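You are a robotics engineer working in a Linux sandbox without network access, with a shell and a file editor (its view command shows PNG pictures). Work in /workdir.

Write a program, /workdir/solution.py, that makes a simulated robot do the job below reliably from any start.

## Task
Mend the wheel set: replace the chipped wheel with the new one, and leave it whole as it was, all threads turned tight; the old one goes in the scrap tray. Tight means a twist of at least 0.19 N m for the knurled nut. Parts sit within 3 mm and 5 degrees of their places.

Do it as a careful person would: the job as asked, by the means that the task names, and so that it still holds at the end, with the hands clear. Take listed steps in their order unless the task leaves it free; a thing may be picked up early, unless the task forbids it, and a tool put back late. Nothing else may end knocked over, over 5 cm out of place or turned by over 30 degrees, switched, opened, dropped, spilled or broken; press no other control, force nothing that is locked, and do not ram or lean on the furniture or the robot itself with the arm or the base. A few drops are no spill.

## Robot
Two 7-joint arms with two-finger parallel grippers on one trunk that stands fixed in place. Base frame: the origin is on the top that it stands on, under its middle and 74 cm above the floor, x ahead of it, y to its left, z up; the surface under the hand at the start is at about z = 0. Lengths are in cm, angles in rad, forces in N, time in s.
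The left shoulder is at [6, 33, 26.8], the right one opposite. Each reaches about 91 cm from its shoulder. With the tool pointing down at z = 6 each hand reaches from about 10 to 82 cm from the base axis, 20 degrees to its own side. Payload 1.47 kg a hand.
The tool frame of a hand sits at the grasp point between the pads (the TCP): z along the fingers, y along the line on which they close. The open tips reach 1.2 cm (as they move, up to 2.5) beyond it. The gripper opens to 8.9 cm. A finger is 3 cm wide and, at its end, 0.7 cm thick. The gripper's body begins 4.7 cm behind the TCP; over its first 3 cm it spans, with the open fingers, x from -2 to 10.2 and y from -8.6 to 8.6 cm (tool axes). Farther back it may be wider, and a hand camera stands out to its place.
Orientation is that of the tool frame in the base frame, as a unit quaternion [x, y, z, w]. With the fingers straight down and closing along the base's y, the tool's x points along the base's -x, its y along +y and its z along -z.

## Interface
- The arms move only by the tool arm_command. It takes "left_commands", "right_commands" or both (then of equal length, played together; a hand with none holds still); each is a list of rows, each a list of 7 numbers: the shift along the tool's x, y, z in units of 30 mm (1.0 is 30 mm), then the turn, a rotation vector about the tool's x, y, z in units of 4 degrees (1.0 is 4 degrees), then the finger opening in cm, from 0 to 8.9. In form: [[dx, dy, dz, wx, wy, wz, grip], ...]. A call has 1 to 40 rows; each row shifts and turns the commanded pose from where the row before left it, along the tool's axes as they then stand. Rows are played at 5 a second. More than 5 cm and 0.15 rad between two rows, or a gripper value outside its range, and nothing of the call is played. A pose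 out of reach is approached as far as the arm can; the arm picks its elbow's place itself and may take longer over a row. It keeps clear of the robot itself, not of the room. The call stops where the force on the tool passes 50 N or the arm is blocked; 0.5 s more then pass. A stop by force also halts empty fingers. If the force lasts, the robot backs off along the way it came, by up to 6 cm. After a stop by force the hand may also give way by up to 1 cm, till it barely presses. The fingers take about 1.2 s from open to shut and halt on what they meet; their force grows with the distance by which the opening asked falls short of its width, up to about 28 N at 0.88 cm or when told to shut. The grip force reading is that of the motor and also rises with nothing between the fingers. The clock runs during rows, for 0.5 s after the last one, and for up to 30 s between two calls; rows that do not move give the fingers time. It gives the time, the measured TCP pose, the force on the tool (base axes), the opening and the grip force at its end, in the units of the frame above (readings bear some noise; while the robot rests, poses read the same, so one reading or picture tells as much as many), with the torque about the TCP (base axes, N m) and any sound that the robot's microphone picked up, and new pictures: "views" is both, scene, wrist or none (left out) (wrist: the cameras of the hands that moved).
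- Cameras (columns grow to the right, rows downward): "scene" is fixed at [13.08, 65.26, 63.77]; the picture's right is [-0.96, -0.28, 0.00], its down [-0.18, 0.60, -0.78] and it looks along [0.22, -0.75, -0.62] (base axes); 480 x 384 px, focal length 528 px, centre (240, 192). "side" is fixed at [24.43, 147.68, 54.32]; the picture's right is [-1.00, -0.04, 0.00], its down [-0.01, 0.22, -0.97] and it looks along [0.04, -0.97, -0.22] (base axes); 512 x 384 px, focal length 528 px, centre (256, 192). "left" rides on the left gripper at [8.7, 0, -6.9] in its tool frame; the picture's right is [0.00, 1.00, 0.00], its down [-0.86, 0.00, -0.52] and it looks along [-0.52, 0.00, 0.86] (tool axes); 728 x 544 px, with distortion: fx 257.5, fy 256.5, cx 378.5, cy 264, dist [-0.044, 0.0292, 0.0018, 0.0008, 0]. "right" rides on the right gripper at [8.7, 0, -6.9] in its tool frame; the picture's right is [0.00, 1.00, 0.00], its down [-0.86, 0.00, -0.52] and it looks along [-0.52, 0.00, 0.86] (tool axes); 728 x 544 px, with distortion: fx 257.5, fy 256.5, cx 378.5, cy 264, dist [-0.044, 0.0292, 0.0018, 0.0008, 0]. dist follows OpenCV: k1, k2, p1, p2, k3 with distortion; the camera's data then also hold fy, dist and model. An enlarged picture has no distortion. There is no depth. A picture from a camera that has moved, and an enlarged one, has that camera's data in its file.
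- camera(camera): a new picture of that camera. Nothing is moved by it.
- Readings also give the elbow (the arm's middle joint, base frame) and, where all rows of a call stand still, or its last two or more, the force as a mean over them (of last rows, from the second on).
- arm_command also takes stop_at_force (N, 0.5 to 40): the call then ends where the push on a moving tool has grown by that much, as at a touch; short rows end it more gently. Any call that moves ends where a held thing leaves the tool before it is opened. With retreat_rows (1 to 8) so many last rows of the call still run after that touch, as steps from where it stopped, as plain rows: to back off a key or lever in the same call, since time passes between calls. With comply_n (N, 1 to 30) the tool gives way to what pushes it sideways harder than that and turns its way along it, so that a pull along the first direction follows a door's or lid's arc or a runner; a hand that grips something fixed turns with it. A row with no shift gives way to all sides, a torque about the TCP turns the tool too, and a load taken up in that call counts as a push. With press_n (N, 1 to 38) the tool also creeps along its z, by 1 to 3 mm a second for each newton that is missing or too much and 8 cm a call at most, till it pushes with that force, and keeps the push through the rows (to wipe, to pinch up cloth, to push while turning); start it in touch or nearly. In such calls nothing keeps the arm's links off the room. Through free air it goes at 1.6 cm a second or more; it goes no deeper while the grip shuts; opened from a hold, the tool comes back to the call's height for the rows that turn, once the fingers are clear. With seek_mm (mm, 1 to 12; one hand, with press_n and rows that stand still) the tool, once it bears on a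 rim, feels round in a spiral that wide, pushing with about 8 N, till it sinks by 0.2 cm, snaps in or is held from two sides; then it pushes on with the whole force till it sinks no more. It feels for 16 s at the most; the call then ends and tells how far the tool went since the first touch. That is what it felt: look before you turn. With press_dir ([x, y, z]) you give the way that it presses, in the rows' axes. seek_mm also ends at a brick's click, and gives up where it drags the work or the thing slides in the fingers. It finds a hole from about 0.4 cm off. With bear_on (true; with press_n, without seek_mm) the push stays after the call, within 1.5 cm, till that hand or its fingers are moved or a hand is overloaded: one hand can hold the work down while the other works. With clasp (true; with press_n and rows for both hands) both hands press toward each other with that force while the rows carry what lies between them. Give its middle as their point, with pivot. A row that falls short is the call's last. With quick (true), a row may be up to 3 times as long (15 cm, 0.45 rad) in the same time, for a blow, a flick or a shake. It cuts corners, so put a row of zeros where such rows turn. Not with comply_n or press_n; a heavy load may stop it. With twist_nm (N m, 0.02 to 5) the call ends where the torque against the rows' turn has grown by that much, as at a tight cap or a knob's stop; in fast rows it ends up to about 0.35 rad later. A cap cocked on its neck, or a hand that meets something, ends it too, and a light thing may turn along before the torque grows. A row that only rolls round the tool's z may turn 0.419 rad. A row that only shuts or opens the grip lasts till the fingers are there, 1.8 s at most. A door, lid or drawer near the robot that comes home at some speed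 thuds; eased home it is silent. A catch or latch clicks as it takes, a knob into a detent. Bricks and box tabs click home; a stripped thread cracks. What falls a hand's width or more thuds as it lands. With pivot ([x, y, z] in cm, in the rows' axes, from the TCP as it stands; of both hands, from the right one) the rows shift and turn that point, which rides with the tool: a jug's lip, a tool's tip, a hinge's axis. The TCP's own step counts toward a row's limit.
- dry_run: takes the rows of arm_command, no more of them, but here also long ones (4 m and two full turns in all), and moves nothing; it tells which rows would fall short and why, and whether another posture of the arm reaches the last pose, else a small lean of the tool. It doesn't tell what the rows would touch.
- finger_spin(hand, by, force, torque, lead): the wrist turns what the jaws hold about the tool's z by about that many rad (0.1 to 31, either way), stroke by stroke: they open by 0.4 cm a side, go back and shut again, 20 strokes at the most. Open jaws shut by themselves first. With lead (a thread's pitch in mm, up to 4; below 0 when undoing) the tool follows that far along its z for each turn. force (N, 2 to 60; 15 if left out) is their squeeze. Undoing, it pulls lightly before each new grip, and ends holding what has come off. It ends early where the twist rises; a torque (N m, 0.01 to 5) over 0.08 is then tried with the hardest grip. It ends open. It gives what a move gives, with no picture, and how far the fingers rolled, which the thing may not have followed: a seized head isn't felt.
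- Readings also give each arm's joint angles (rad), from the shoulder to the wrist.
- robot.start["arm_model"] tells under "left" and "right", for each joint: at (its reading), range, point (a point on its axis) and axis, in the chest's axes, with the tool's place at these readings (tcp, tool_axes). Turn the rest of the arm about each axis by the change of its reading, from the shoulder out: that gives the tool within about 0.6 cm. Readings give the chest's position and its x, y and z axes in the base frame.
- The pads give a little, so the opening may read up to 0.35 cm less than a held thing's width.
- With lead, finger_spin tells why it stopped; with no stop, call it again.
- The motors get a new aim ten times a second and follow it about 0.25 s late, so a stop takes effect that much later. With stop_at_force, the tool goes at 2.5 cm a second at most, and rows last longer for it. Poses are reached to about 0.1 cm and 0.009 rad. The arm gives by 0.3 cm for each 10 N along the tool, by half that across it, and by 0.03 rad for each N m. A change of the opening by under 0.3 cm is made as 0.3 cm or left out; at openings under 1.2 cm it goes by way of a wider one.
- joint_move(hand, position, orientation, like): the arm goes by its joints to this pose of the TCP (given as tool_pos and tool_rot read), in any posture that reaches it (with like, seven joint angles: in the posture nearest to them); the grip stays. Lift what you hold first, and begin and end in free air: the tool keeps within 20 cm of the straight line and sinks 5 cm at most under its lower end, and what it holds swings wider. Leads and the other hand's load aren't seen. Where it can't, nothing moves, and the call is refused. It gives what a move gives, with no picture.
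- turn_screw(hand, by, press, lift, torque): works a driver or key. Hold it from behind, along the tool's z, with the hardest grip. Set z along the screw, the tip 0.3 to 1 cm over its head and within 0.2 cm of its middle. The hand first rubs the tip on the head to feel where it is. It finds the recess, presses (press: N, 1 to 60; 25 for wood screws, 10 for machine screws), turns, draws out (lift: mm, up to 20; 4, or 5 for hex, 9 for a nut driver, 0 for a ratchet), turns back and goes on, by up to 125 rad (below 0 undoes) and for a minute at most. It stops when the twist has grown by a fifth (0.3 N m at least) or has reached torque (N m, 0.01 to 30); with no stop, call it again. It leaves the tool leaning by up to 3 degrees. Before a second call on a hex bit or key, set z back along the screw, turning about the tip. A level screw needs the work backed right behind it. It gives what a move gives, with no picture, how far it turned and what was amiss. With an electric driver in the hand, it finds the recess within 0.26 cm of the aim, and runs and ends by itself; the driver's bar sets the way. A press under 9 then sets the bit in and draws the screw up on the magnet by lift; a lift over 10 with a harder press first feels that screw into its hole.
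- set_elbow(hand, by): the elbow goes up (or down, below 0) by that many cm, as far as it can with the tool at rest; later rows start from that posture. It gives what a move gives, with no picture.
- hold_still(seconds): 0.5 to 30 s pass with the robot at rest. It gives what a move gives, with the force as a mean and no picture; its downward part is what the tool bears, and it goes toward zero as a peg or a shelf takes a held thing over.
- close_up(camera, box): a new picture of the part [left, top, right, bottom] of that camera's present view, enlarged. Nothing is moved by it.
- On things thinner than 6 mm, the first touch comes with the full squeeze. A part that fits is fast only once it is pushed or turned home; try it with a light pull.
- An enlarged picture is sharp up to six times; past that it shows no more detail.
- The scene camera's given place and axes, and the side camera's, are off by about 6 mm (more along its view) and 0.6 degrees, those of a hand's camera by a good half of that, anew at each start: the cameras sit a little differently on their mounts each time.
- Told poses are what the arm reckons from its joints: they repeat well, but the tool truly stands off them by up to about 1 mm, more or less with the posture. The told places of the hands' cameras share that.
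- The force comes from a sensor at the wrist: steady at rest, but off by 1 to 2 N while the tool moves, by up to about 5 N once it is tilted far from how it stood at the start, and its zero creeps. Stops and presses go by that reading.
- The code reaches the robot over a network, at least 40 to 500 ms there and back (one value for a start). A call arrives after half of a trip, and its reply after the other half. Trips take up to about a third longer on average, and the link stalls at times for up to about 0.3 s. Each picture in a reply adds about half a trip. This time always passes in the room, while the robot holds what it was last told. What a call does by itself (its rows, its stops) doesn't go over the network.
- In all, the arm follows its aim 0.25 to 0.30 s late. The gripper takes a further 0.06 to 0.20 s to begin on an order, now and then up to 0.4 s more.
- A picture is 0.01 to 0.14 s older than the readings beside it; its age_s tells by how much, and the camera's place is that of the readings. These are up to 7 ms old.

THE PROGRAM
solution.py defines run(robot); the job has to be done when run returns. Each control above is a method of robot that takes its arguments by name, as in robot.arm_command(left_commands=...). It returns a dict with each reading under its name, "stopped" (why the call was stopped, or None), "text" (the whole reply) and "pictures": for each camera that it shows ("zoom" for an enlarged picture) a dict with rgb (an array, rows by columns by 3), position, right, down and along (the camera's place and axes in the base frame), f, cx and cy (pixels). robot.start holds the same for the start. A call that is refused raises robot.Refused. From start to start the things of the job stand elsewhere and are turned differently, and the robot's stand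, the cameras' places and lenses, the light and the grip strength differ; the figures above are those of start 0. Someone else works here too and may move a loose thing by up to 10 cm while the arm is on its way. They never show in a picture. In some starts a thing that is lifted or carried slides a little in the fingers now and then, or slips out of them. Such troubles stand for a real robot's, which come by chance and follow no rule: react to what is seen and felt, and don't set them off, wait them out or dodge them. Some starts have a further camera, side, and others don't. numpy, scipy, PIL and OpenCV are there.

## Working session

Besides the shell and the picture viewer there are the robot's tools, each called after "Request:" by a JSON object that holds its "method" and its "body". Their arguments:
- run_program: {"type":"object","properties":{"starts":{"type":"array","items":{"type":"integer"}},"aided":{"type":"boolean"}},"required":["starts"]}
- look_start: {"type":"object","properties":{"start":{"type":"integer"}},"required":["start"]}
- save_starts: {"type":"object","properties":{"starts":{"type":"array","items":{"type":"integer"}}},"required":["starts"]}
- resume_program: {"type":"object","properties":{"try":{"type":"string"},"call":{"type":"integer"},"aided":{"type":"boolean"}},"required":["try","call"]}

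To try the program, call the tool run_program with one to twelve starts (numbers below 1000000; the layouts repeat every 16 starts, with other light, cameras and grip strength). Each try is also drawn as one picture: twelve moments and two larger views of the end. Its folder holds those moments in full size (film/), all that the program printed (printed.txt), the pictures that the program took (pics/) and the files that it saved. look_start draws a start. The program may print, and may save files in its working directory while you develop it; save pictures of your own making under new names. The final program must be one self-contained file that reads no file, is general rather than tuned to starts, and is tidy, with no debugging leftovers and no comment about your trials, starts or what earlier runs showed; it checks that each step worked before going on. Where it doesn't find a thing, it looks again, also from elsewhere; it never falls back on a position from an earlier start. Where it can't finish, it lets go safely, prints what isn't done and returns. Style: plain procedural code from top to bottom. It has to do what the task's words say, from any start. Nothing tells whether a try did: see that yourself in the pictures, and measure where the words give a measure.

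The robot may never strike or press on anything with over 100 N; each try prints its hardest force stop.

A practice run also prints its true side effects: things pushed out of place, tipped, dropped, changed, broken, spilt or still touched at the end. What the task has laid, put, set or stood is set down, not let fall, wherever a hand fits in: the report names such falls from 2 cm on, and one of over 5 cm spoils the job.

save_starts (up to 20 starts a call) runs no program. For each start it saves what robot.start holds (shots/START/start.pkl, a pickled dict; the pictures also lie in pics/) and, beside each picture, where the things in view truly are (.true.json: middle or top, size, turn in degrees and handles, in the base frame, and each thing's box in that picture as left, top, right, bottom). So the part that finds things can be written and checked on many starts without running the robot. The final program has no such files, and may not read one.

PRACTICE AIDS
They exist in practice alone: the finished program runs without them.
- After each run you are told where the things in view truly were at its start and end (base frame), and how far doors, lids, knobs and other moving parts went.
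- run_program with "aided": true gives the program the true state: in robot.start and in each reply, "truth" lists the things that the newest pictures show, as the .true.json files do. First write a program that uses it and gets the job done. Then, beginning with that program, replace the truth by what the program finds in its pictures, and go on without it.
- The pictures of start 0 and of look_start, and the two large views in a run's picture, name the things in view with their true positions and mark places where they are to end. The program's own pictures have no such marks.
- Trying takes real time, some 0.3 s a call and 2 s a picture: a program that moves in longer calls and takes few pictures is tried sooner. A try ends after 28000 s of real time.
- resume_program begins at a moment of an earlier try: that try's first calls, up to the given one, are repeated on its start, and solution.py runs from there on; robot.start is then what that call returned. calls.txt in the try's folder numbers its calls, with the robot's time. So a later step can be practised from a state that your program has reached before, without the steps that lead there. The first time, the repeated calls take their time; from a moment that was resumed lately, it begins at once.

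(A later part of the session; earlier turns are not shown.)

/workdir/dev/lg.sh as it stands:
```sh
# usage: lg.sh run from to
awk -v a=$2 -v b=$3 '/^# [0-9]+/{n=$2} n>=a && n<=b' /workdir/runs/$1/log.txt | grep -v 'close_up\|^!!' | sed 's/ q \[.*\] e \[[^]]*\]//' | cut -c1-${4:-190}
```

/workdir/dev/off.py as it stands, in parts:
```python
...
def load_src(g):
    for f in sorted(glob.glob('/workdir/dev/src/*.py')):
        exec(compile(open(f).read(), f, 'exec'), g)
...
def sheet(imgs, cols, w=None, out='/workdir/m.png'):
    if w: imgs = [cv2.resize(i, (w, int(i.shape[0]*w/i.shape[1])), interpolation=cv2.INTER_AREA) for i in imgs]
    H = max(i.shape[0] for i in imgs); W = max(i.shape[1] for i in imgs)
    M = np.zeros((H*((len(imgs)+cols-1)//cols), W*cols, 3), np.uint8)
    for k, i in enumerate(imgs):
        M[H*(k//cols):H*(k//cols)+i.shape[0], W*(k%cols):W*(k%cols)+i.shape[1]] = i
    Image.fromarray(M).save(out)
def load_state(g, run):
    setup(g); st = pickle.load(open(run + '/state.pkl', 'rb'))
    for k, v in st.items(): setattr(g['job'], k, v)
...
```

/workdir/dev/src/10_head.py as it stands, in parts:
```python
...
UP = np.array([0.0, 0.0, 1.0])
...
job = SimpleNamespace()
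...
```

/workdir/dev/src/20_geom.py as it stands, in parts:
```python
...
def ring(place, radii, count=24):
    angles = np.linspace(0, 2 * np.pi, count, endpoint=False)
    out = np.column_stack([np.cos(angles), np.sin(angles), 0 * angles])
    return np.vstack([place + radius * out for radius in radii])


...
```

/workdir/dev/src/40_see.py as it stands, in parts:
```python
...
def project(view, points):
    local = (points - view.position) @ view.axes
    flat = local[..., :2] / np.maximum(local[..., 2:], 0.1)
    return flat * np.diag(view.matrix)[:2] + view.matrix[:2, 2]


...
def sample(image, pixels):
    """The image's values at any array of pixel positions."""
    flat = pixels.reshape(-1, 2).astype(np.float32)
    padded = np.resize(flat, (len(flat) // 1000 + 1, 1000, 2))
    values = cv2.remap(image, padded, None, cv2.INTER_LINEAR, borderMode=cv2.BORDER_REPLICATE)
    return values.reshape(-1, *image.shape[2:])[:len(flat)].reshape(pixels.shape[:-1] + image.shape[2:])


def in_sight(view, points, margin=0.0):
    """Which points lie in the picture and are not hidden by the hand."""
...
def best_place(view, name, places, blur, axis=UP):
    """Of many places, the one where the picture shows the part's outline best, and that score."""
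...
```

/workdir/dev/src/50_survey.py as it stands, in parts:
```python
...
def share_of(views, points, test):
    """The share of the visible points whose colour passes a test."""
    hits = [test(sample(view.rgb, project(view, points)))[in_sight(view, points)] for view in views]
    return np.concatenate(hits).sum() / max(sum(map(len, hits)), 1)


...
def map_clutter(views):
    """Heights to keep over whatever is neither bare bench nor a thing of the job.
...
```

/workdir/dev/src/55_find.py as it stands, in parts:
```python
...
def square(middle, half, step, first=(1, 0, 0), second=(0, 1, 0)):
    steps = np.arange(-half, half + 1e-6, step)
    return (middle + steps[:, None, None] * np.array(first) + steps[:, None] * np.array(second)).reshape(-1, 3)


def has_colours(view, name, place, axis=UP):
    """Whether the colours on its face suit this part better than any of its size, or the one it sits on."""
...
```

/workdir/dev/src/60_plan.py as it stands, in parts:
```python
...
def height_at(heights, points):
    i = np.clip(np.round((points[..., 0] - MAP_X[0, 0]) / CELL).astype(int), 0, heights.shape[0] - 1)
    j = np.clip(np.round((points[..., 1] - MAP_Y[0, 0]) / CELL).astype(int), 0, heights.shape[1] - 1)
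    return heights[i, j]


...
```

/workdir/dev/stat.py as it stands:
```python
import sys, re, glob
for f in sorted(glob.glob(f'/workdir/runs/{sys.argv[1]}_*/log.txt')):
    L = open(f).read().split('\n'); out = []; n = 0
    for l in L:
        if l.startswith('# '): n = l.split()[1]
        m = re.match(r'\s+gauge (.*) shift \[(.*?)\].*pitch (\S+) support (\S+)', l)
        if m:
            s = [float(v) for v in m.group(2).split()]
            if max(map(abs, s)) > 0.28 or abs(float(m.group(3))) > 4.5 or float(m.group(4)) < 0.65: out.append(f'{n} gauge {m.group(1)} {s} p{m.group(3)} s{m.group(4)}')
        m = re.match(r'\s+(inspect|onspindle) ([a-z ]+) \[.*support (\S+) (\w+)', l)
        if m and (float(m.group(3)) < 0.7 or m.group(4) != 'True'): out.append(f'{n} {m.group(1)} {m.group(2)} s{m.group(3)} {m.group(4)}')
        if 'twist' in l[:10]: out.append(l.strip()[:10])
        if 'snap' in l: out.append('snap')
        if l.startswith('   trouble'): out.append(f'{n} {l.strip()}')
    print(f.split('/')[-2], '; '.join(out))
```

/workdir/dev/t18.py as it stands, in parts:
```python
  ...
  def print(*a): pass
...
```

Request:
{"method": "run_program", "body": {"starts": [122,138,131,128,135,133,137,141,140,130,136,129]}}

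```text
start 122: the program ran to its end; ended at 699 s after 372 calls; force stops 0; side effects: none; picture: runs/028_start122/film.png
truly, at the start (base frame, cm): new wheel middle [2.1, -21.3, 0.8], turned -54.0 degrees; white wheel middle [21.0, -10.0, 6.4], turned -90.0 degrees; long spacer middle [21.0, -10.0, 8.2], turned -90.0 degrees; green wheel middle [21.0, -10.0, 10.0], turned -90.0 degrees; clamping flange middle [21.0, -10.0, 11.6], turned -90.0 degrees; knurled nut middle [21.0, -10.0, 13.3], turned -90.0 degrees; thread cap middle [21.0, -10.0, 15.2], turned -90.0 degrees; chipped wheel middle [21.0, -10.0, 3.6], turned -90.0 degrees; scrap tray top [22.0, 10.0, 0.4], turned -90.0 degrees; leaflet middle [54.1, -3.1, 13.3], turned -110.0 degrees; scrap tray middle [22.0, 10.0, 1.4], turned -90.0 degrees; dressing stick carton middle [53.0, -57.0, 3.0], turned -83.0 degrees
truly, at the end (base frame, cm): new wheel middle [2.1, -21.3, 0.8], turned -54.0 degrees; short spacer middle [34.0, 18.9, 0.6], turned -66.0 degrees; white wheel middle [36.0, 13.0, 0.8], turned -93.0 degrees; long spacer middle [31.0, -30.0, 1.0], turned -88.0 degrees; green wheel middle [35.1, 5.0, 0.8], turned -123.0 degrees; clamping flange middle [34.0, -2.0, 0.8], turned -111.0 degrees; knurled nut middle [33.1, -7.9, 0.8], turned 77.0 degrees; thread cap middle [29.1, -4.0, 0.9], turned -17.0 degrees; chipped wheel middle [22.1, 9.7, 1.2], turned -115.0 degrees; scrap tray top [22.0, 10.0, 0.4], turned -90.0 degrees; scrap tray middle [22.0, 10.0, 1.4], turned -90.0 degrees; leaflet middle [54.1, -3.1, 13.3], turned -110.0 degrees
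Stopped: the new wheel was not found.

start 138: the program ran to its end; ended at 707 s after 424 calls; force stops 0; side effects: none; picture: runs/028_start138/film.png
truly, at the start (base frame, cm): new wheel middle [2.1, -21.3, 0.8], turned -54.0 degrees; short spacer middle [21.0, -10.0, 5.0], turned -90.0 degrees; white wheel middle [21.0, -10.0, 6.4], turned -90.0 degrees; long spacer middle [21.0, -10.0, 8.2], turned -90.0 degrees; green wheel middle [21.0, -10.0, 10.0], turned -90.0 degrees; clamping flange middle [21.0, -10.0, 11.6], turned -90.0 degrees; knurled nut middle [21.0, -10.0, 13.3], turned -90.0 degrees; thread cap middle [21.0, -10.0, 15.2], turned -90.0 degrees; chipped wheel middle [21.0, -10.0, 3.6], turned -90.0 degrees; scrap tray top [22.0, 10.0, 0.4], turned -90.0 degrees; leaflet middle [54.1, -3.1, 13.3], turned -110.0 degrees; dressing stick carton middle [53.0, -57.0, 3.0], turned -83.0 degrees; scrap tray middle [22.0, 10.0, 1.4], turned -90.0 degrees
truly, at the end (base frame, cm): new wheel middle [21.0, -10.0, 3.6], turned -31.0 degrees; short spacer middle [21.0, -10.0, 5.0], turned -91.0 degrees; white wheel middle [21.0, -10.0, 6.4], turned -90.0 degrees; long spacer middle [21.0, -10.0, 8.2], turned -91.0 degrees; green wheel middle [21.0, -10.0, 10.0], turned -90.0 degrees; clamping flange middle [21.0, -10.0, 11.6], turned -92.0 degrees; knurled nut middle [21.0, -10.0, 13.3], turned 67.0 degrees; thread cap middle [21.0, -10.0, 15.2], turned -90.0 degrees; chipped wheel middle [22.0, 9.8, 1.2], turned -135.0 degrees; scrap tray top [22.0, 10.0, 0.4], turned -90.0 degrees; scrap tray middle [22.0, 10.0, 1.4], turned -90.0 degrees; leaflet middle [54.1, -3.1, 13.3], turned -110.0 degrees
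!! 368 screw_down_nut<put_on nut stopped in row 15 : the torque grew by the amount asked; the commanded pose is now the measured one

start 131: the program ran to its end; ended at 788 s after 481 calls; force stops 0; side effects: none; picture: runs/028_start131/film.png
truly, at the start (base frame, cm): new wheel middle [12.9, -23.2, 0.8], turned -68.0 degrees; short spacer middle [21.0, -10.0, 5.0], turned -90.0 degrees; white wheel middle [21.0, -10.0, 6.4], turned -90.0 degrees; long spacer middle [21.0, -10.0, 8.2], turned -90.0 degrees; green wheel middle [21.0, -10.0, 10.0], turned -90.0 degrees; clamping flange middle [21.0, -10.0, 11.6], turned -90.0 degrees; knurled nut middle [21.0, -10.0, 13.3], turned -90.0 degrees; thread cap middle [21.0, -10.0, 15.2], turned -90.0 degrees; chipped wheel middle [21.0, -10.0, 3.6], turned -90.0 degrees; scrap tray top [22.0, 10.0, 0.4], turned -90.0 degrees; leaflet middle [48.2, -7.5, 13.3], turned -79.0 degrees; dressing stick carton middle [53.0, -57.0, 3.0], turned -83.0 degrees; scrap tray middle [22.0, 10.0, 1.4], turned -90.0 degrees
truly, at the end (base frame, cm): new wheel middle [21.0, -10.0, 3.6], turned -19.0 degrees; short spacer middle [21.0, -10.0, 5.0], turned -92.0 degrees; white wheel middle [21.0, -10.0, 6.4], turned -90.0 degrees; long spacer middle [21.0, -10.0, 8.2], turned -90.0 degrees; green wheel middle [21.0, -10.0, 10.0], turned -95.0 degrees; clamping flange middle [21.0, -10.0, 11.6], turned -90.0 degrees; knurled nut middle [21.0, -10.0, 13.3], turned -97.0 degrees; thread cap middle [21.0, -10.0, 15.2], turned -90.0 degrees; chipped wheel middle [21.8, 9.9, 1.2], turned -135.0 degrees; scrap tray top [22.0, 10.0, 0.4], turned -90.0 degrees; leaflet middle [48.6, -7.4, 13.3], turned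 -78.0 degrees; scrap tray middle [22.0, 10.0, 1.4], turned -90.0 degrees
!! 88 follow<travel<set_down nut stopped in row 8 : the held thing left the tool; the commanded pose is now the measured one
!! 224 follow<travel<spindle_heading new wheel stopped in row 4 : the held thing left the tool; the commanded pose is now the measured one
!! 426 screw_down_nut<put_on nut stopped in row 15 : the torque grew by the amount asked; the commanded pose is now the measured one

start 128: the program ran to its end; ended at 799 s after 388 calls; force stops 0; side effects: none; picture: runs/028_start128/film.png
truly, at the start (base frame, cm): new wheel middle [11.8, -22.5, 0.8], turned 158.0 degrees; short spacer middle [21.0, -10.0, 5.0], turned -90.0 degrees; white wheel middle [21.0, -10.0, 6.4], turned -90.0 degrees; long spacer middle [21.0, -10.0, 8.2], turned -90.0 degrees; green wheel middle [21.0, -10.0, 10.0], turned -90.0 degrees; clamping flange middle [21.0, -10.0, 11.6], turned -90.0 degrees; knurled nut middle [21.0, -10.0, 13.3], turned -90.0 degrees; thread cap middle [21.0, -10.0, 15.2], turned -90.0 degrees; chipped wheel middle [21.0, -10.0, 3.6], turned -90.0 degrees; scrap tray top [22.0, 10.0, 0.4], turned -90.0 degrees; leaflet middle [55.9, -8.0, 13.3], turned -106.0 degrees; scrap tray middle [22.0, 10.0, 1.4], turned -90.0 degrees
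truly, at the end (base frame, cm): new wheel middle [21.0, -10.0, 3.6], turned -149.0 degrees; short spacer middle [21.0, -10.0, 5.0], turned -91.0 degrees; white wheel middle [21.0, -10.0, 6.4], turned -100.0 degrees; long spacer middle [21.0, -10.0, 8.2], turned -93.0 degrees; green wheel middle [21.0, -10.0, 10.0], turned -90.0 degrees; clamping flange middle [21.0, -10.0, 11.6], turned -92.0 degrees; knurled nut middle [21.0, -10.0, 13.3], turned 64.0 degrees; thread cap middle [21.0, -10.0, 15.2], turned -90.0 degrees; chipped wheel middle [21.8, 9.8, 1.2], turned -135.0 degrees; scrap tray top [22.0, 10.0, 0.4], turned -90.0 degrees; scrap tray middle [22.0, 10.0, 1.4], turned -90.0 degrees; leaflet middle [55.9, -8.0, 13.3], turned -106.0 degrees
!! 346 screw_down_nut<put_on nut stopped in row 15 : the torque grew by the amount asked; the commanded pose is now the measured one

start 135: the program ran to its end; ended at 707 s after 368 calls; force stops 0; side effects: none; picture: runs/028_start135/film.png
truly, at the start (base frame, cm): new wheel middle [8.9, -14.0, 0.8], turned 57.0 degrees; short spacer middle [21.0, -10.0, 5.0], turned -90.0 degrees; white wheel middle [21.0, -10.0, 6.4], turned -90.0 degrees; long spacer middle [21.0, -10.0, 8.2], turned -90.0 degrees; green wheel middle [21.0, -10.0, 10.0], turned -90.0 degrees; clamping flange middle [21.0, -10.0, 11.6], turned -90.0 degrees; knurled nut middle [21.0, -10.0, 13.3], turned -90.0 degrees; thread cap middle [21.0, -10.0, 15.2], turned -90.0 degrees; chipped wheel middle [21.0, -10.0, 3.6], turned -90.0 degrees; scrap tray top [22.0, 10.0, 0.4], turned -90.0 degrees; leaflet middle [45.2, 1.5, 13.3], turned -90.0 degrees
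truly, at the end (base frame, cm): new wheel middle [21.0, -10.0, 3.6], turned 153.0 degrees; short spacer middle [21.0, -10.0, 5.0], turned -90.0 degrees; white wheel middle [21.0, -10.0, 6.4], turned -90.0 degrees; long spacer middle [21.0, -10.0, 8.2], turned -91.0 degrees; green wheel middle [21.0, -10.0, 10.0], turned -90.0 degrees; clamping flange middle [21.0, -10.0, 11.6], turned -91.0 degrees; knurled nut middle [21.0, -10.0, 13.3], turned 68.0 degrees; thread cap middle [21.0, -10.0, 15.2], turned -90.0 degrees; chipped wheel middle [22.0, 10.0, 1.2], turned 6.0 degrees; scrap tray top [22.0, 10.0, 0.4], turned -90.0 degrees; leaflet middle [45.2, 1.5, 13.3], turned -90.0 degrees; scrap tray middle [22.0, 10.0, 1.4], turned -90.0 degrees
!! 331 screw_down_nut<put_on nut stopped in row 15 : the torque grew by the amount asked; the commanded pose is now the measured one

start 133: the program ran to its end; ended at 653 s after 370 calls; force stops 0; side effects: none; picture: runs/028_start133/film.png
truly, at the start (base frame, cm): new wheel middle [25.7, -13.1, 0.8], turned -143.0 degrees; short spacer middle [16.0, -15.0, 5.0], turned -90.0 degrees; white wheel middle [16.0, -15.0, 6.4], turned -90.0 degrees; long spacer middle [16.0, -15.0, 8.2], turned -90.0 degrees; green wheel middle [16.0, -15.0, 10.0], turned -90.0 degrees; clamping flange middle [16.0, -15.0, 11.6], turned -90.0 degrees; knurled nut middle [16.0, -15.0, 13.3], turned -90.0 degrees; thread cap middle [16.0, -15.0, 15.2], turned -90.0 degrees; chipped wheel middle [16.0, -15.0, 3.6], turned -90.0 degrees; scrap tray top [17.0, 5.0, 0.4], turned -90.0 degrees; leaflet middle [46.4, -13.9, 13.3], turned -82.0 degrees; scrap tray middle [17.0, 5.0, 1.4], turned -90.0 degrees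; dressing stick carton middle [48.0, -62.0, 3.0], turned -83.0 degrees
truly, at the end (base frame, cm): new wheel middle [16.0, -15.0, 3.6], turned -134.0 degrees; short spacer middle [16.0, -15.0, 5.0], turned -90.0 degrees; white wheel middle [16.0, -15.0, 6.4], turned -90.0 degrees; long spacer middle [16.0, -15.0, 8.2], turned -109.0 degrees; green wheel middle [16.0, -15.0, 10.0], turned -70.0 degrees; clamping flange middle [16.0, -15.0, 11.6], turned -62.0 degrees; knurled nut middle [16.0, -15.0, 13.3], turned 129.0 degrees; thread cap middle [16.0, -15.0, 15.2], turned -90.0 degrees; chipped wheel middle [16.8, 5.0, 1.2], turned -120.0 degrees; scrap tray top [17.0, 5.0, 0.4], turned -90.0 degrees; scrap tray middle [17.0, 5.0, 1.4], turned -90.0 degrees; leaflet middle [46.4, -13.9, 13.3], turned -82.0 degrees
!! 338 screw_down_nut<put_on nut stopped in row 15 : the torque grew by the amount asked; the commanded pose is now the measured one

start 137: the program ran to its end; ended at 755 s after 392 calls; force stops 0; side effects: none; picture: runs/028_start137/film.png
truly, at the start (base frame, cm): new wheel middle [30.2, -20.4, 0.8], turned 67.0 degrees; short spacer middle [16.0, -15.0, 5.0], turned -90.0 degrees; white wheel middle [16.0, -15.0, 6.4], turned -90.0 degrees; long spacer middle [16.0, -15.0, 8.2], turned -90.0 degrees; green wheel middle [16.0, -15.0, 10.0], turned -90.0 degrees; clamping flange middle [16.0, -15.0, 11.6], turned -90.0 degrees; knurled nut middle [16.0, -15.0, 13.3], turned -90.0 degrees; thread cap middle [16.0, -15.0, 15.2], turned -90.0 degrees; chipped wheel middle [16.0, -15.0, 3.6], turned -90.0 degrees; scrap tray top [17.0, 5.0, 0.4], turned -90.0 degrees; dressing stick carton middle [48.0, -62.0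, 3.0], turned -83.0 degrees; leaflet middle [51.5, -15.9, 13.3], turned -100.0 degrees
truly, at the end (base frame, cm): new wheel middle [16.0, -15.0, 3.6], turned 55.0 degrees; short spacer middle [16.0, -15.0, 5.0], turned -89.0 degrees; white wheel middle [16.0, -15.0, 6.4], turned -87.0 degrees; long spacer middle [16.0, -15.0, 8.2], turned -88.0 degrees; green wheel middle [16.0, -15.0, 10.0], turned -90.0 degrees; clamping flange middle [16.0, -15.0, 11.6], turned -115.0 degrees; knurled nut middle [16.0, -15.0, 13.3], turned 133.0 degrees; thread cap middle [16.0, -15.0, 15.2], turned -90.0 degrees; chipped wheel middle [16.7, 5.0, 1.2], turned -121.0 degrees; scrap tray top [17.0, 5.0, 0.4], turned -90.0 degrees; scrap tray middle [17.0, 5.0, 1.4], turned -90.0 degrees; leaflet middle [51.5, -15.9, 13.3], turned -100.0 degrees
!! 237 follow<travel<spindle_heading long spacer stopped in row 1 : the held thing left the tool; the commanded pose is now the measured one
!! 356 screw_down_nut<put_on nut stopped in row 15 : the torque grew by the amount asked; the commanded pose is now the measured one

start 141: the program ran to its end; ended at 721 s after 374 calls; force stops 0; side effects: none; picture: runs/028_start141/film.png
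truly, at the start (base frame, cm): new wheel middle [32.2, -24.4, 0.8], turned 104.0 degrees; white wheel middle [21.0, -15.0, 6.4], turned -90.0 degrees; long spacer middle [21.0, -15.0, 8.2], turned -90.0 degrees; green wheel middle [21.0, -15.0, 10.0], turned -90.0 degrees; clamping flange middle [21.0, -15.0, 11.6], turned -90.0 degrees; knurled nut middle [21.0, -15.0, 13.3], turned -90.0 degrees; thread cap middle [21.0, -15.0, 15.2], turned -90.0 degrees; chipped wheel middle [21.0, -15.0, 3.6], turned -90.0 degrees; scrap tray top [22.0, 5.0, 0.4], turned -90.0 degrees; leaflet middle [59.0, -9.4, 13.3], turned -100.0 degrees; scrap tray middle [22.0, 5.0, 1.4], turned -90.0 degrees
truly, at the end (base frame, cm): new wheel middle [21.0, -15.0, 3.6], turned 97.0 degrees; white wheel middle [21.0, -15.0, 6.4], turned -90.0 degrees; long spacer middle [21.0, -15.0, 8.2], turned -110.0 degrees; green wheel middle [21.0, -15.0, 10.0], turned -90.0 degrees; clamping flange middle [21.0, -15.0, 11.6], turned -91.0 degrees; knurled nut middle [21.0, -15.0, 13.3], turned 64.0 degrees; thread cap middle [21.0, -15.0, 15.2], turned -89.0 degrees; chipped wheel middle [22.5, 5.1, 1.2], turned -137.0 degrees; scrap tray top [22.0, 5.0, 0.4], turned -90.0 degrees; scrap tray middle [22.0, 5.0, 1.4], turned -90.0 degrees; leaflet middle [59.0, -9.4, 13.3], turned -100.0 degrees
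!! 330 screw_down_nut<put_on nut stopped in row 15 : the torque grew by the amount asked; the commanded pose is now the measured one

start 140: the program ran to its end; ended at 738 s after 416 calls; force stops 0; side effects: none; picture: runs/028_start140/film.png
truly, at the start (base frame, cm): new wheel middle [8.0, -17.0, 0.8], turned 49.0 degrees; white wheel middle [21.0, -10.0, 6.4], turned -90.0 degrees; long spacer middle [21.0, -10.0, 8.2], turned -90.0 degrees; green wheel middle [21.0, -10.0, 10.0], turned -90.0 degrees; clamping flange middle [21.0, -10.0, 11.6], turned -90.0 degrees; knurled nut middle [21.0, -10.0, 13.3], turned -90.0 degrees; thread cap middle [21.0, -10.0, 15.2], turned -90.0 degrees; chipped wheel middle [21.0, -10.0, 3.6], turned -90.0 degrees; scrap tray top [22.0, 10.0, 0.4], turned -90.0 degrees; scrap tray middle [22.0, 10.0, 1.4], turned -90.0 degrees; leaflet middle [53.7, -18.9, 13.3], turned -92.0 degrees; dressing stick carton middle [53.0, -57.0, 3.0], turned -83.0 degrees
truly, at the end (base frame, cm): new wheel middle [21.0, -10.0, 3.6], turned 126.0 degrees; white wheel middle [21.0, -10.0, 6.4], turned -90.0 degrees; long spacer middle [21.0, -10.0, 8.2], turned -90.0 degrees; green wheel middle [21.0, -10.0, 10.0], turned -89.0 degrees; clamping flange middle [21.0, -10.0, 11.6], turned -91.0 degrees; knurled nut middle [21.0, -10.0, 13.3], turned 68.0 degrees; thread cap middle [21.0, -10.0, 15.2], turned -90.0 degrees; chipped wheel middle [21.7, 10.2, 1.2], turned -135.0 degrees; scrap tray top [22.0, 10.0, 0.4], turned -90.0 degrees; scrap tray middle [22.0, 10.0, 1.4], turned -90.0 degrees; leaflet middle [53.7, -18.9, 13.3], turned -92.0 degrees
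!! 361 screw_down_nut<put_on nut stopped in row 15 : the torque grew by the amount asked; the commanded pose is now the measured one

start 130: the program ran to its end; ended at 723 s after 413 calls; force stops 0; side effects: none; picture: runs/028_start130/film.png
truly, at the start (base frame, cm): new wheel middle [15.1, -18.8, 0.8], turned 159.0 degrees; short spacer middle [21.0, -10.0, 5.0], turned -90.0 degrees; white wheel middle [21.0, -10.0, 6.4], turned -90.0 degrees; long spacer middle [21.0, -10.0, 8.2], turned -90.0 degrees; green wheel middle [21.0, -10.0, 10.0], turned -90.0 degrees; clamping flange middle [21.0, -10.0, 11.6], turned -90.0 degrees; knurled nut middle [21.0, -10.0, 13.3], turned -90.0 degrees; thread cap middle [21.0, -10.0, 15.2], turned -90.0 degrees; chipped wheel middle [21.0, -10.0, 3.6], turned -90.0 degrees; scrap tray top [22.0, 10.0, 0.4], turned -90.0 degrees; dressing stick carton middle [53.0, -57.0, 3.0], turned -83.0 degrees; leaflet middle [51.3, -13.8, 13.3], turned -82.0 degrees; scrap tray middle [22.0, 10.0, 1.4], turned -90.0 degrees
truly, at the end (base frame, cm): new wheel middle [21.0, -10.0, 3.6], turned -92.0 degrees; short spacer middle [21.0, -10.0, 5.0], turned -91.0 degrees; white wheel middle [21.0, -10.0, 6.4], turned -90.0 degrees; long spacer middle [21.0, -10.0, 8.2], turned 157.0 degrees; green wheel middle [21.0, -10.0, 10.0], turned -91.0 degrees; clamping flange middle [21.0, -10.0, 11.6], turned -93.0 degrees; knurled nut middle [21.0, -10.0, 13.3], turned 68.0 degrees; thread cap middle [21.0, -10.0, 15.2], turned -149.0 degrees; chipped wheel middle [22.2, 10.0, 1.2], turned -134.0 degrees; scrap tray top [22.0, 10.0, 0.4], turned -90.0 degrees; scrap tray middle [22.0, 10.0, 1.4], turned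 -90.0 degrees; leaflet middle [51.3, -13.8, 13.3], turned -82.0 degrees
!! 371 screw_down_nut<put_on nut stopped in row 15 : the torque grew by the amount asked; the commanded pose is now the measured one

start 136: the program ran to its end; ended at 749 s after 426 calls; force stops 0; side effects: none; picture: runs/028_start136/film.png
truly, at the start (base frame, cm): new wheel middle [24.8, -9.9, 0.8], turned 106.0 degrees; white wheel middle [16.0, -15.0, 6.4], turned -90.0 degrees; long spacer middle [16.0, -15.0, 8.2], turned -90.0 degrees; green wheel middle [16.0, -15.0, 10.0], turned -90.0 degrees; clamping flange middle [16.0, -15.0, 11.6], turned -90.0 degrees; knurled nut middle [16.0, -15.0, 13.3], turned -90.0 degrees; thread cap middle [16.0, -15.0, 15.2], turned -90.0 degrees; chipped wheel middle [16.0, -15.0, 3.6], turned -90.0 degrees; scrap tray top [17.0, 5.0, 0.4], turned -90.0 degrees; leaflet middle [45.2, -9.3, 13.3], turned -101.0 degrees; dressing stick carton middle [48.0, -62.0, 3.0], turned -83.0 degrees
truly, at the end (base frame, cm): new wheel middle [16.0, -15.0, 3.6], turned 114.0 degrees; short spacer middle [16.0, -15.0, 5.0], turned -89.0 degrees; white wheel middle [16.0, -15.0, 6.4], turned 157.0 degrees; long spacer middle [16.0, -15.0, 8.2], turned -89.0 degrees; green wheel middle [16.0, -15.0, 10.0], turned -90.0 degrees; clamping flange middle [16.0, -15.0, 11.6], turned -90.0 degrees; knurled nut middle [16.0, -15.0, 13.3], turned 129.0 degrees; thread cap middle [16.0, -15.0, 15.2], turned -90.0 degrees; chipped wheel middle [16.8, 4.7, 1.2], turned -121.0 degrees; scrap tray top [17.0, 5.0, 0.4], turned -90.0 degrees; scrap tray middle [17.0, 5.0, 1.4], turned -90.0 degrees; leaflet middle [45.2, -9.3, 13.3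], turned -101.0 degrees
!! 365 screw_down_nut<put_on nut stopped in row 15 : the torque grew by the amount asked; the commanded pose is now the measured one

start 129: the program ran to its end; ended at 652 s after 375 calls; force stops 0; side effects: none; picture: runs/028_start129/film.png
truly, at the start (base frame, cm): new wheel middle [32.7, -25.3, 0.8], turned 74.0 degrees; white wheel middle [21.0, -20.0, 6.4], turned -90.0 degrees; long spacer middle [21.0, -20.0, 8.2], turned -90.0 degrees; green wheel middle [21.0, -20.0, 10.0], turned -90.0 degrees; clamping flange middle [21.0, -20.0, 11.6], turned -90.0 degrees; knurled nut middle [21.0, -20.0, 13.3], turned -90.0 degrees; thread cap middle [21.0, -20.0, 15.2], turned -90.0 degrees; chipped wheel middle [21.0, -20.0, 3.6], turned -90.0 degrees; scrap tray top [22.0, 0.0, 0.4], turned -90.0 degrees; leaflet middle [56.4, -25.5, 13.3], turned -108.0 degrees; scrap tray middle [22.0, 0.0, 1.4], turned -90.0 degrees; dressing stick carton middle [53.0, -67.0, 3.0], turned -83.0 degrees; blotter carton middle [53.0, 27.0, 3.5], turned -95.0 degrees
truly, at the end (base frame, cm): new wheel middle [21.0, -20.0, 3.6], turned 106.0 degrees; short spacer middle [21.0, -20.0, 5.0], turned -91.0 degrees; white wheel middle [21.0, -20.0, 6.4], turned -110.0 degrees; long spacer middle [21.0, -20.0, 8.2], turned -90.0 degrees; green wheel middle [21.0, -20.0, 10.0], turned -90.0 degrees; clamping flange middle [21.0, -20.0, 11.6], turned -90.0 degrees; knurled nut middle [21.0, -20.0, 13.3], turned 126.0 degrees; thread cap middle [21.0, -20.0, 15.2], turned -89.0 degrees; chipped wheel middle [22.3, 0.0, 1.2], turned -140.0 degrees; scrap tray top [22.0, 0.0, 0.4], turned -90.0 degrees; scrap tray middle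 [22.0, 0.0, 1.4], turned -90.0 degrees; leaflet middle [56.4, -25.5, 13.3], turned -108.0 degrees
!! 325 screw_down_nut<put_on nut stopped in row 15 : the torque grew by the amount asked; the commanded pose is now the measured one
```

```bash
cd /workdir; cp solution.py dev/good_v028.py; python3 dev/stat.py 028; grep -n "^spindle\|ranked" runs/028_start122/log.txt | cut -c1-220 | head -30; sed -n '/== put_on new/,$p' runs/028_start122/log.txt | grep -v '^!!' | sed 's/ q \[.*\] e \[[^]]*\]//' | cut -c1-200 | head -70
```

```text
028_start122 198 inspect new wheel s0.46 True; 201 inspect new wheel s0.17 True; 204 inspect new wheel s0.29 True; 204 trouble the new wheel was not found; 208 onspindle new wheel s0.27 False; 209 onspindle new wheel s0.33 False; 211 onspindle new wheel s0.21 False; 212 onspindle new wheel s0.13 False; 230 inspect new wheel s0.50 True; 233 inspect new wheel s0.23 True; 238 inspect new wheel s0.04 True; 242 inspect new wheel s0.24 True; 242 trouble the new wheel was not found; 246 onspindle new wheel s0.26 False; 247 onspindle new wheel s0.30 False; 249 onspindle new wheel s0.28 False; 250 onspindle new wheel s0.47 False; 269 inspect new wheel s0.50 True; 272 inspect new wheel s0.30 True; 275 inspect new wheel s0.36 True; 275 trouble the new wheel was not found; 279 onspindle new wheel s0.24 False; 280 onspindle new wheel s0.19 False; 282 onspindle new wheel s0.26 False; 283 onspindle new wheel s0.38 False; 301 inspect new wheel s0.43 True; 304 inspect new wheel s0.23 True; 307 inspect new wheel s0.32 True; 307 trouble the new wheel was not found; 311 onspindle new wheel s0.21 False; 312 onspindle new wheel s0.26 False; 314 onspindle new wheel s0.25 False; 315 onspindle new wheel s0.31 False; 333 inspect new wheel s0.45 True; 336 inspect new wheel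 s0.21 True; 339 inspect new wheel s0.18 True; 339 trouble the new wheel was not found; 343 onspindle new wheel s0.22 False; 344 onspindle new wheel s0.22 False; 346 onspindle new wheel s0.25 False; 347 onspindle new wheel s0.36 False; 365 inspect new wheel s0.49 True; 368 inspect new wheel s0.20 True; 371 inspect new wheel s0.37 True; 371 trouble the new wheel was not found
028_start128 twisted ov; twisted ov; twisted ov; twisted ov; twisted ov; twist 0.35; snap
028_start129 twisted ov; twisted ov; 231 onspindle white wheel s0.68 True; twisted ov; twist 0.33; snap
028_start130 twisted ov; 253 inspect long spacer s0.18 True; twisted ov; twisted ov; twisted ov; twist 0.33; 392 gauge cap [0.47, -0.05, -0.44] p1.4 s0.59; 395 gauge cap [-0.51, -0.07, 0.43] p0.3 s0.89; snap
028_start131 88 trouble the nut slipped out of the hand; 93 onspindle nut s0.19 True; 94 onspindle nut s0.05 True; 96 onspindle nut s0.09 True; 97 onspindle nut s0.09 True; 224 trouble the new wheel slipped out of the hand; twisted ov; twisted ov; twisted ov; twisted ov; twisted ov; twist 0.33; snap
028_start133 273 inspect flange s0.10 True; twist 0.33; snap
028_start135 139 onspindle white wheel s0.69 True; 234 onspindle white wheel s0.68 True; twisted ov; twisted ov; twist 0.32; snap
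028_start136 twisted ov; twisted ov; twisted ov; twisted ov; 224 inspect white wheel s0.18 True; twisted ov; twisted ov; twisted ov; twisted ov; 316 gauge flange [-0.08, 0.01, 0.05] p6.0 s0.98; twisted ov; twist 0.32; snap
028_start137 twisted ov; 237 trouble the long spacer slipped out of the hand; 279 inspect flange s0.11 True; twist 0.34; snap
028_start138 188 inspect new wheel s0.90 False; 202 inspect new wheel s0.43 True; 205 inspect new wheel s0.27 True; 208 inspect new wheel s0.17 True; 211 inspect new wheel s0.16 True; twisted ov; twisted ov; twisted ov; twisted ov; twist 0.33; snap
028_start140 twisted ov; twisted ov; twisted ov; twisted ov; twisted ov; twisted ov; twisted ov; twisted ov; twist 0.34; snap
028_start141 twisted ov; twisted ov; twisted ov; twist 0.34; snap
25:   ranked []
26:spindle [20.91 -9.98  0.  ] tray [22.    9.75  0.  ] {} [ 0.07  0.16 -0.04] 1.0017954225262418
211:   ranked []
221:   ranked []
222:   ranked [(0.09, [24.0, -7.8, 0.0]), (0.02, [32.5, -26.8, 0.0]), (0.01, [26.2, 12.0, 0.0])]
246:   ranked []
256:   ranked []
257:   ranked [(0.09, [24.0, -7.5, 0.0]), (0.02, [32.5, -26.8, 0.0]), (0.01, [17.0, 33.2, 0.0]), (0.01, [26.2, 12.0, 0.0])]
287:   ranked []
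298:   ranked []
299:   ranked [(0.09, [24.0, -7.5, 0.0]), (0.02, [32.5, -26.8, 0.0]), (0.01, [26.2, 12.0, 0.0])]
323:   ranked []
333:   ranked []
334:   ranked [(0.09, [24.0, -7.8, 0.0]), (0.02, [32.5, -26.8, 0.0]), (0.01, [26.2, 12.0, 0.0])]
358:   ranked []
368:   ranked []
369:   ranked [(0.09, [24.0, -7.8, 0.0]), (0.02, [32.5, -26.8, 0.0]), (0.01, [26.2, 12.0, 0.0])]
393:   ranked []
403:   ranked []
404:   ranked [(0.09, [24.0, -7.5, 0.0]), (0.02, [32.5, -26.8, 0.0]), (0.01, [26.2, 12.0, 0.0])]
== put_on new wheel
# 182 camera full_view<likely_places<search
   ranked []
# 184 follow<travel<overview t339 [27.91, 7.97, 32.99] az-160/30 F [0.8, 0.3, 0.7] Tz 0.01 o 8.87 0.1  
# 185 camera overview<likely_places<search
# 187 follow<travel<overview t345 [26.01, -4.02, 32.96] az-20/15 F [0.5, 0.5, -0.4] Tz -0.02 o 8.87 0.1  
# 188 set_elbow t347 [26.0, -4.03, 32.96] az-20/15 F [0.6, 0.4, 0.2] Tz -0.02 o 8.87 0.1  ['left hand out of reach, approached as far as the arm can: row 1']
# 189 camera overview<likely_places<search
# 191 follow<travel<overview t352 [20.99, -11.97, 33.0] az-90/30 F [1.2, 1.2, 0.8] Tz -0.07 o 8.87 0.1  
# 192 camera overview<likely_places<search
# 194 follow<travel<overview t355 [29.98, -22.01, 33.03] az-130/30 F [1.1, 0.4, 0.8] Tz -0.03 o 8.87 0.1  
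# 195 camera overview<likely_places<search
   ranked []
   ranked [(0.09, [24.0, -7.8, 0.0]), (0.02, [32.5, -26.8, 0.0]), (0.01, [26.2, 12.0, 0.0])]
# 197 follow<travel<look_closer t367 [23.95, -7.81, 7.43] az-101/45 F [1.5, 1.0, 1.1] Tz -0.1 o 8.87 0.1  
# 198 close_up close_view<inspect<look_closer
   inspect new wheel [24.24 -7.84  1.98] axis [ 1.   -0.02  0.02] ev -1.8 support 0.46 True
# 200 follow<travel<look_closer t378 [32.5, -26.68, 7.49] az-66/0 F [0.3, 0.3, 0.2] Tz -0.01 o 8.87 0.1  
# 201 close_up close_view<inspect<look_closer
   inspect new wheel [ 32.15 -28.79   2.01] axis [-0.66  0.56  0.5 ] ev -9.2 support 0.17 True
# 203 follow<travel<look_closer t387 [26.23, 12.03, 7.53] az-46/0 F [0.5, 0.1, 0.2] Tz 0.0 o 8.87 0.0  
# 204 close_up close_view<inspect<look_closer
   inspect new wheel [26.49  8.96  2.35] axis [-0.82  0.21  0.53] ev -11.0 support 0.29 True
   trouble the new wheel was not found
# 205 hold_still t393 [26.19, 11.93, 7.48] az-46/0 F [0.3, 0.6, 0.0] Tz 0.01 o 8.87 0.1  
# 207 follow<travel<spindle_heading t398 [21.27, -9.57, 19.98] az-126/45 F [1.6, 1.1, 0.8] Tz -0.05 o 7.28 0.1  
# 208 close_up close_view<height_on_spindle<look_on_spindle
   onspindle new wheel [20.92 -9.96  3.24] off [0.01 0.01 0.44] support 0.27 False
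# 209 close_up close_view<height_on_spindle<look_on_spindle
   onspindle new wheel [20.98 -9.91  6.6 ] off [0.07 0.06 3.8 ] support 0.33 False
# 210 rise<look_on_spindle<recover t399 [21.24, -9.58, 21.53] az-126/45 F [1.7, 1.1, 1.1] Tz -0.07 o 7.28 0.1  
# 211 close_up close_view<height_on_spindle<look_on_spindle
   onspindle new wheel [20.93 -9.94  3.25] off [0.02 0.04 0.45] support 0.21 False
# 212 close_up close_view<height_on_spindle<look_on_spindle
   onspindle new wheel [20.92 -9.99  7.05] off [ 0.01 -0.01  4.25] support 0.13 False
# 213 recover t400 [21.23, -9.58, 21.49] az-126/45 F [1.6, 1.3, 1.0] Tz -0.04 o 7.28 0.0  
# 214 camera full_view<likely_places<search
   ranked []
# 216 follow<travel<overview t403 [27.97, 7.99, 32.96] az-160/30 F [0.9, 0.5, 0.5] Tz 0.01 o 8.87 0.0  
# 217 camera overview<likely_places<search
# 219 follow<travel<overview t409 [25.94, -4.03, 32.92] az-20/15 F [0.7, 0.7, 0.0] Tz -0.03 o 8.87 0.0  
# 220 set_elbow t410 [25.98, -4.01, 32.95] az-20/15 F [0.5, 0.6, 0.0] Tz -0.03 o 8.87 0.2  ['left hand out of reach, approached as far as the arm can: row 1']
# 221 camera overview<likely_places<search
# 223 follow<travel<overview t416 [21.01, -12.02, 33.01] az-90/30 F [1.2, 1.0, 0.6] Tz -0.08 o 8.87 0.1  
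# 224 camera overview<likely_places<search
# 226 follow<travel<overview t418 [29.93, -22.05, 32.95] az-130/30 F [1.2, 0.7, 0.5] Tz -0.02 o 8.87 0.0  
# 227 camera overview<likely_places<search
   ranked []
   ranked [(0.09, [24.0, -7.5, 0.0]), (0.02, [32.5, -26.8, 0.0]), (0.01, [17.0, 33.2, 0.0]), (0.01, [26.2, 12.0, 0.0])]
# 229 follow<travel<look_closer t428 [24.03, -7.56, 7.43] az-101/45 F [1.8, 1.5, 1.2] Tz -0.13 o 8.87 0.0  
# 230 close_up close_view<inspect<look_closer
   inspect new wheel [24.27 -7.77  1.97] axis [ 1.   -0.02  0.02] ev 0.2 support 0.50 True
# 232 follow<travel<look_closer t438 [32.4, -26.69, 7.45] az-66/0 F [0.3, 0.1, 0.0] Tz 0.0 o 8.87 0.0  
# 233 close_up close_view<inspect<look_closer
   inspect new wheel [ 33.3  -29.26   1.99] axis [-0.84 -0.55 -0.  ] ev -12.8 support 0.23 True
# 234 dry NO in_reach<travel<look_closer left hand would fall short: row 5, 24, 25, 26, 27, 28 (row 5: the arm is stretched; short by 1.6 cm and 0.0 rad; no clear posture 
# 235 dry NO in_reach<travel<look_closer left hand would fall short: row 5 (row 5: the arm is stretched; short by 1.6 cm and 0.0 rad; another posture of the arm reaches th
# 237 follow<travel<look_closer t447 [17.18, 23.25, 18.99] az91/0 F [0.4, -0.1, -0.4] Tz 0.0 o 8.87 0.1  
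# 238 close_up close_view<inspect<look_closer
   inspect new wheel [14.74 33.72  2.01] axis [-0.95  0.33  0.01] ev -26.5 support 0.04 True
# 240 follow<travel<look_closer t454 [26.29, 12.02, 7.56] az-46/0 F [0.5, -0.1, 0.5] Tz 0.0 o 8.87 0.1  
# 241 set_elbow t456 [26.27, 12.04, 7.57] az-46/0 F [0.5, -0.1, -0.1] Tz 0.0 o 8.87 0.0  ['left hand out of reach, approached as far as the arm can: row 1']
# 242 close_up close_view<inspect<look_closer
   inspect new wheel [29.02 13.09  2.38] axis [0.95 0.31 0.01] ev -9.8 support 0.24 True
   trouble the new wheel was not found
# 243 hold_still t461 [26.28, 12.03, 7.59] az-46/0 F [0.7, -0.2, -0.2] Tz 0.01 o 8.87 0.0  
# 245 follow<travel<spindle_heading t465 [21.25, -9.56, 20.11] az-126/45 F [1.0, 0.9, 0.9] Tz -0.02 o 7.28 0.1  
# 246 close_up close_view<height_on_spindle<look_on_spindle
   onspindle new wheel [20.92 -9.95  3.26] off [0.   0.02 0.46] support 0.26 False
# 247 close_up close_view<height_on_spindle<look_on_spindle
```

```bash
cd /workdir; cat > dev/t30.py <<'E'
import sys, re; sys.path.insert(0,'/workdir/dev')
from off import *
load_src(globals())
ims=[]
for run in sys.argv[1:]:
    load_state(globals(),'/workdir/runs/'+run)
    job.lying={}; map_clutter(job.first_views)
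    n='new wheel'; p0=np.array([2.1,-21.3,0])
    print(run,'clutter',height_at(job.clutter,p0),'bench tint',job.bench_tint)
    for v in job.first_views:
        place,score=best_place(v,n,square(p0,0.6,0.05),1.0)
        top=place+1.6*UP
        print(place,'%.2f'%score,has_colours(v,n,place),'%.2f'%in_sight(v,ring(place,[2.8])).mean(),'%.2f'%share_of([v],ring(place,[4.3]),is_bench),[np.median(sample(v.rgb,project(v,ring(top,[r]))),axis=0).round() for r in (2.3,1.4)])
        u=project(v,p0).astype(int)
        ims.append(cv2.resize(np.clip(v.rgb,0,255).astype(np.uint8)[max(u[1]-60,0):u[1]+60,u[0]-60:u[0]+60],(300,300)))
sheet(ims,4)
E
rm -f m.png; python3 dev/t30.py 028_start122 028_start138 026_start106; sh dev/lg.sh 028_start138 184 232 200 | grep -v "overview" | cut -c1-170
```

```text
028_start122 clutter 10.409518 bench tint [-0.082  0.088]
[  1.95 -21.25   0.  ] 0.75 True 1.00 0.04 [array([254., 162., 165.], dtype=float32), array([255., 245., 215.], dtype=float32)]
[  2.35 -21.     0.  ] 0.66 True 0.46 0.00 [array([240., 149., 150.], dtype=float32), array([254., 227., 197.], dtype=float32)]
[  2.2  -21.35   0.  ] 0.72 True 1.00 0.04 [array([253., 162., 165.], dtype=float32), array([255., 243., 213.], dtype=float32)]
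[  2.05 -21.4    0.  ] 0.75 True 1.00 0.67 [array([254., 171., 174.], dtype=float32), array([255., 254., 227.], dtype=float32)]
028_start138 clutter 6.816638 bench tint [-0.234  0.222]
[  2.   -21.45   0.  ] 0.75 True 1.00 0.88 [array([198., 127., 149.], dtype=float32), array([204., 202., 193.], dtype=float32)]
[  2.15 -21.3    0.  ] 0.68 True 0.38 1.00 [array([162., 113., 129.], dtype=float32), array([178., 174., 168.], dtype=float32)]
[  2.2 -21.4   0. ] 0.73 True 1.00 1.00 [array([209., 136., 157.], dtype=float32), array([218., 215., 206.], dtype=float32)]
[  2.1 -21.4   0. ] 0.77 True 1.00 1.00 [array([202., 132., 153.], dtype=float32), array([210., 207., 198.], dtype=float32)]
026_start106 clutter 7.059644 bench tint [-0.108  0.092]
[  2.05 -21.4    0.  ] 0.76 True 1.00 0.50 [array([243., 145., 149.], dtype=float32), array([251., 227., 195.], dtype=float32)]
[  2.3 -21.3   0. ] 0.68 False 0.46 0.83 [array([49., 34., 33.], dtype=float32), array([45., 37., 32.], dtype=float32)]
[  2.15 -21.5    0.  ] 0.76 True 1.00 1.00 [array([249., 148., 153.], dtype=float32), array([255., 229., 196.], dtype=float32)]
[  2.1  -21.45   0.  ] 0.78 True 1.00 1.00 [array([222., 129., 133.], dtype=float32), array([231., 205., 174.], dtype=float32)]
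# 185 follow<travel<pick_up t336 [1.71, -21.2, 33.49] az-20/39 F [0.4, -0.5, 0.0] Tz 0.02 o 7.33 0.1  
# 186 follow<travel<pick_up t338 [1.63, -21.13, 6.5] az-20/45 F [0.2, -0.2, -0.1] Tz 0.0 o 7.33 0.0  
# 187 set_elbow t339 [1.68, -21.11, 6.48] az-20/45 F [-0.1, -0.3, 0.1] Tz 0.02 o 7.33 0.0  ['left hand out of reach, approached as far as the arm can: row 1']
   inspect new wheel [  2.16 -21.29   0.  ] axis [ 0. -0.  1.] ev 26.8 support 0.90 False
# 189 camera full_view<likely_places<search
   ranked []
   ranked [(0.76, [2.1, -21.4, 0.0])]
   ranked [(0.08, [24.5, -8.0, 0.0]), (0.02, [32.0, -25.2, 0.0]), (0.01, [26.8, 10.8, 0.0]), (0.01, [33.0, -6.8, 0.0])]
# 201 follow<travel<look_closer t363 [24.54, -8.07, 7.49] az-121/45 F [0.4, 0.1, 0.4] Tz 0.0 o 8.9 0.0  
   inspect new wheel [24.39 -7.9   2.02] axis [ 1.   -0.02  0.02] ev -1.2 support 0.43 True
# 204 follow<travel<look_closer t375 [31.94, -25.34, 7.5] az-66/0 F [0.1, -0.2, 0.7] Tz 0.0 o 8.9 0.1  
   inspect new wheel [ 32.46 -27.7    1.96] axis [-0.78 -0.63 -0.01] ev -12.5 support 0.27 True
# 207 follow<travel<look_closer t382 [26.73, 10.8, 7.43] az-47/0 F [0.3, 0.1, 0.5] Tz 0.0 o 8.9 0.1  
   inspect new wheel [25.61 11.39  2.37] axis [0.57 0.82 0.06] ev -8.0 support 0.17 True
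# 210 follow<travel<look_closer t388 [32.97, -6.82, 7.44] az-56/0 F [0.1, -0.2, 0.6] Tz 0.0 o 8.9 0.0  
   inspect new wheel [33.18 -6.72  2.02] axis [-0.33  0.77  0.55] ev -9.8 support 0.16 True
# 213 follow<travel<look_closer t400 [5.27, -17.51, 7.41] az-129/45 F [0.4, 0.1, 0.3] Tz 0.0 o 8.9 0.0  
   inspect new wheel [  2.17 -21.35  -0.  ] axis [0. 0. 1.] ev 22.0 support 0.81 True
# 215 dry NO in_reach<travel<pick_up left hand would fall short: row 22, 32, 33 (row 22: the arm would meet the other arm; short by 0.1 cm and 0.052 rad; no clear post
# 216 dry NO in_reach<travel<pick_up left hand would fall short: row 24, 25, 26, 27, 30, 31, 32, 33, 34, 35, 36 (row 24: the arm would meet the other arm; short by 0.4
# 218 follow<travel<pick_up t403 [2.5, -20.95, 6.63] az-129/45 F [0.4, 0.1, 0.3] Tz 0.01 o 7.3 0.0  
   inspect new wheel [  2.19 -21.33   0.  ] axis [-0. -0.  1.] ev 25.5 support 0.89 True
# 220 pick_up<fetch<put_on t404 [2.56, -20.88, 5.2] az-129/45 F [0.2, 0.2, 0.5] Tz 0.03 o 7.3 0.1  
# 221 pick_up<fetch<put_on t406 [2.54, -20.89, 2.67] az-129/45 F [0.2, 0.1, 0.5] Tz 0.02 o 7.3 0.0  
# 222 set_fingers<take_hold<pick_up t408 [2.53, -20.89, 2.69] az-129/45 F [0.8, 0.5, 0.5] Tz 0.0 o 5.6 26.8  
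# 223 rise<pick_up<fetch t409 [2.52, -20.86, 5.14] az-129/45 F [0.2, 0.2, -0.4] Tz 0.02 o 5.6 26.5  
# 225 follow<travel<spindle_heading t413 [21.16, -9.41, 19.31] az-106/45 F [-0.1, 0.1, -0.2] Tz 0.02 o 5.6 27.1  
   gauge new wheel shift [ 0.02 -0.02  0.02] world [ 0.01 -0.03  0.  ] pitch 3.6 support 0.96
# 227 slide_on<put_on t414 [21.19, -9.42, 18.96] az-106/45 F [0.0, 0.3, -0.4] Tz 0.03 o 5.6 26.9  
# 228 feel_down<work_down<slide_on t423 [21.16, -9.44, 5.51] az-106/45 F [0.4, 0.6, 1.2] Tz 0.01 o 5.6 26.4 TOUCH 39  
   work_down new wheel over rest 0.02 [0.4 0.3 1.6]
# 229 set_fingers<let_go<put_on t424 [21.16, -9.44, 5.5] az-106/45 F [0.1, 0.0, 0.9] Tz 0.02 o 7.3 0.2  
# 231 follow<travel<spindle_heading t426 [21.14, -9.39, 20.05] az-106/45 F [0.2, -0.1, 0.3] Tz 0.0 o 7.3 0.1  
   onspindle new wheel [ 21.06 -10.02   2.83] off [ 0.01 -0.02  0.03] support 0.86 True
== put_on short spacer
```

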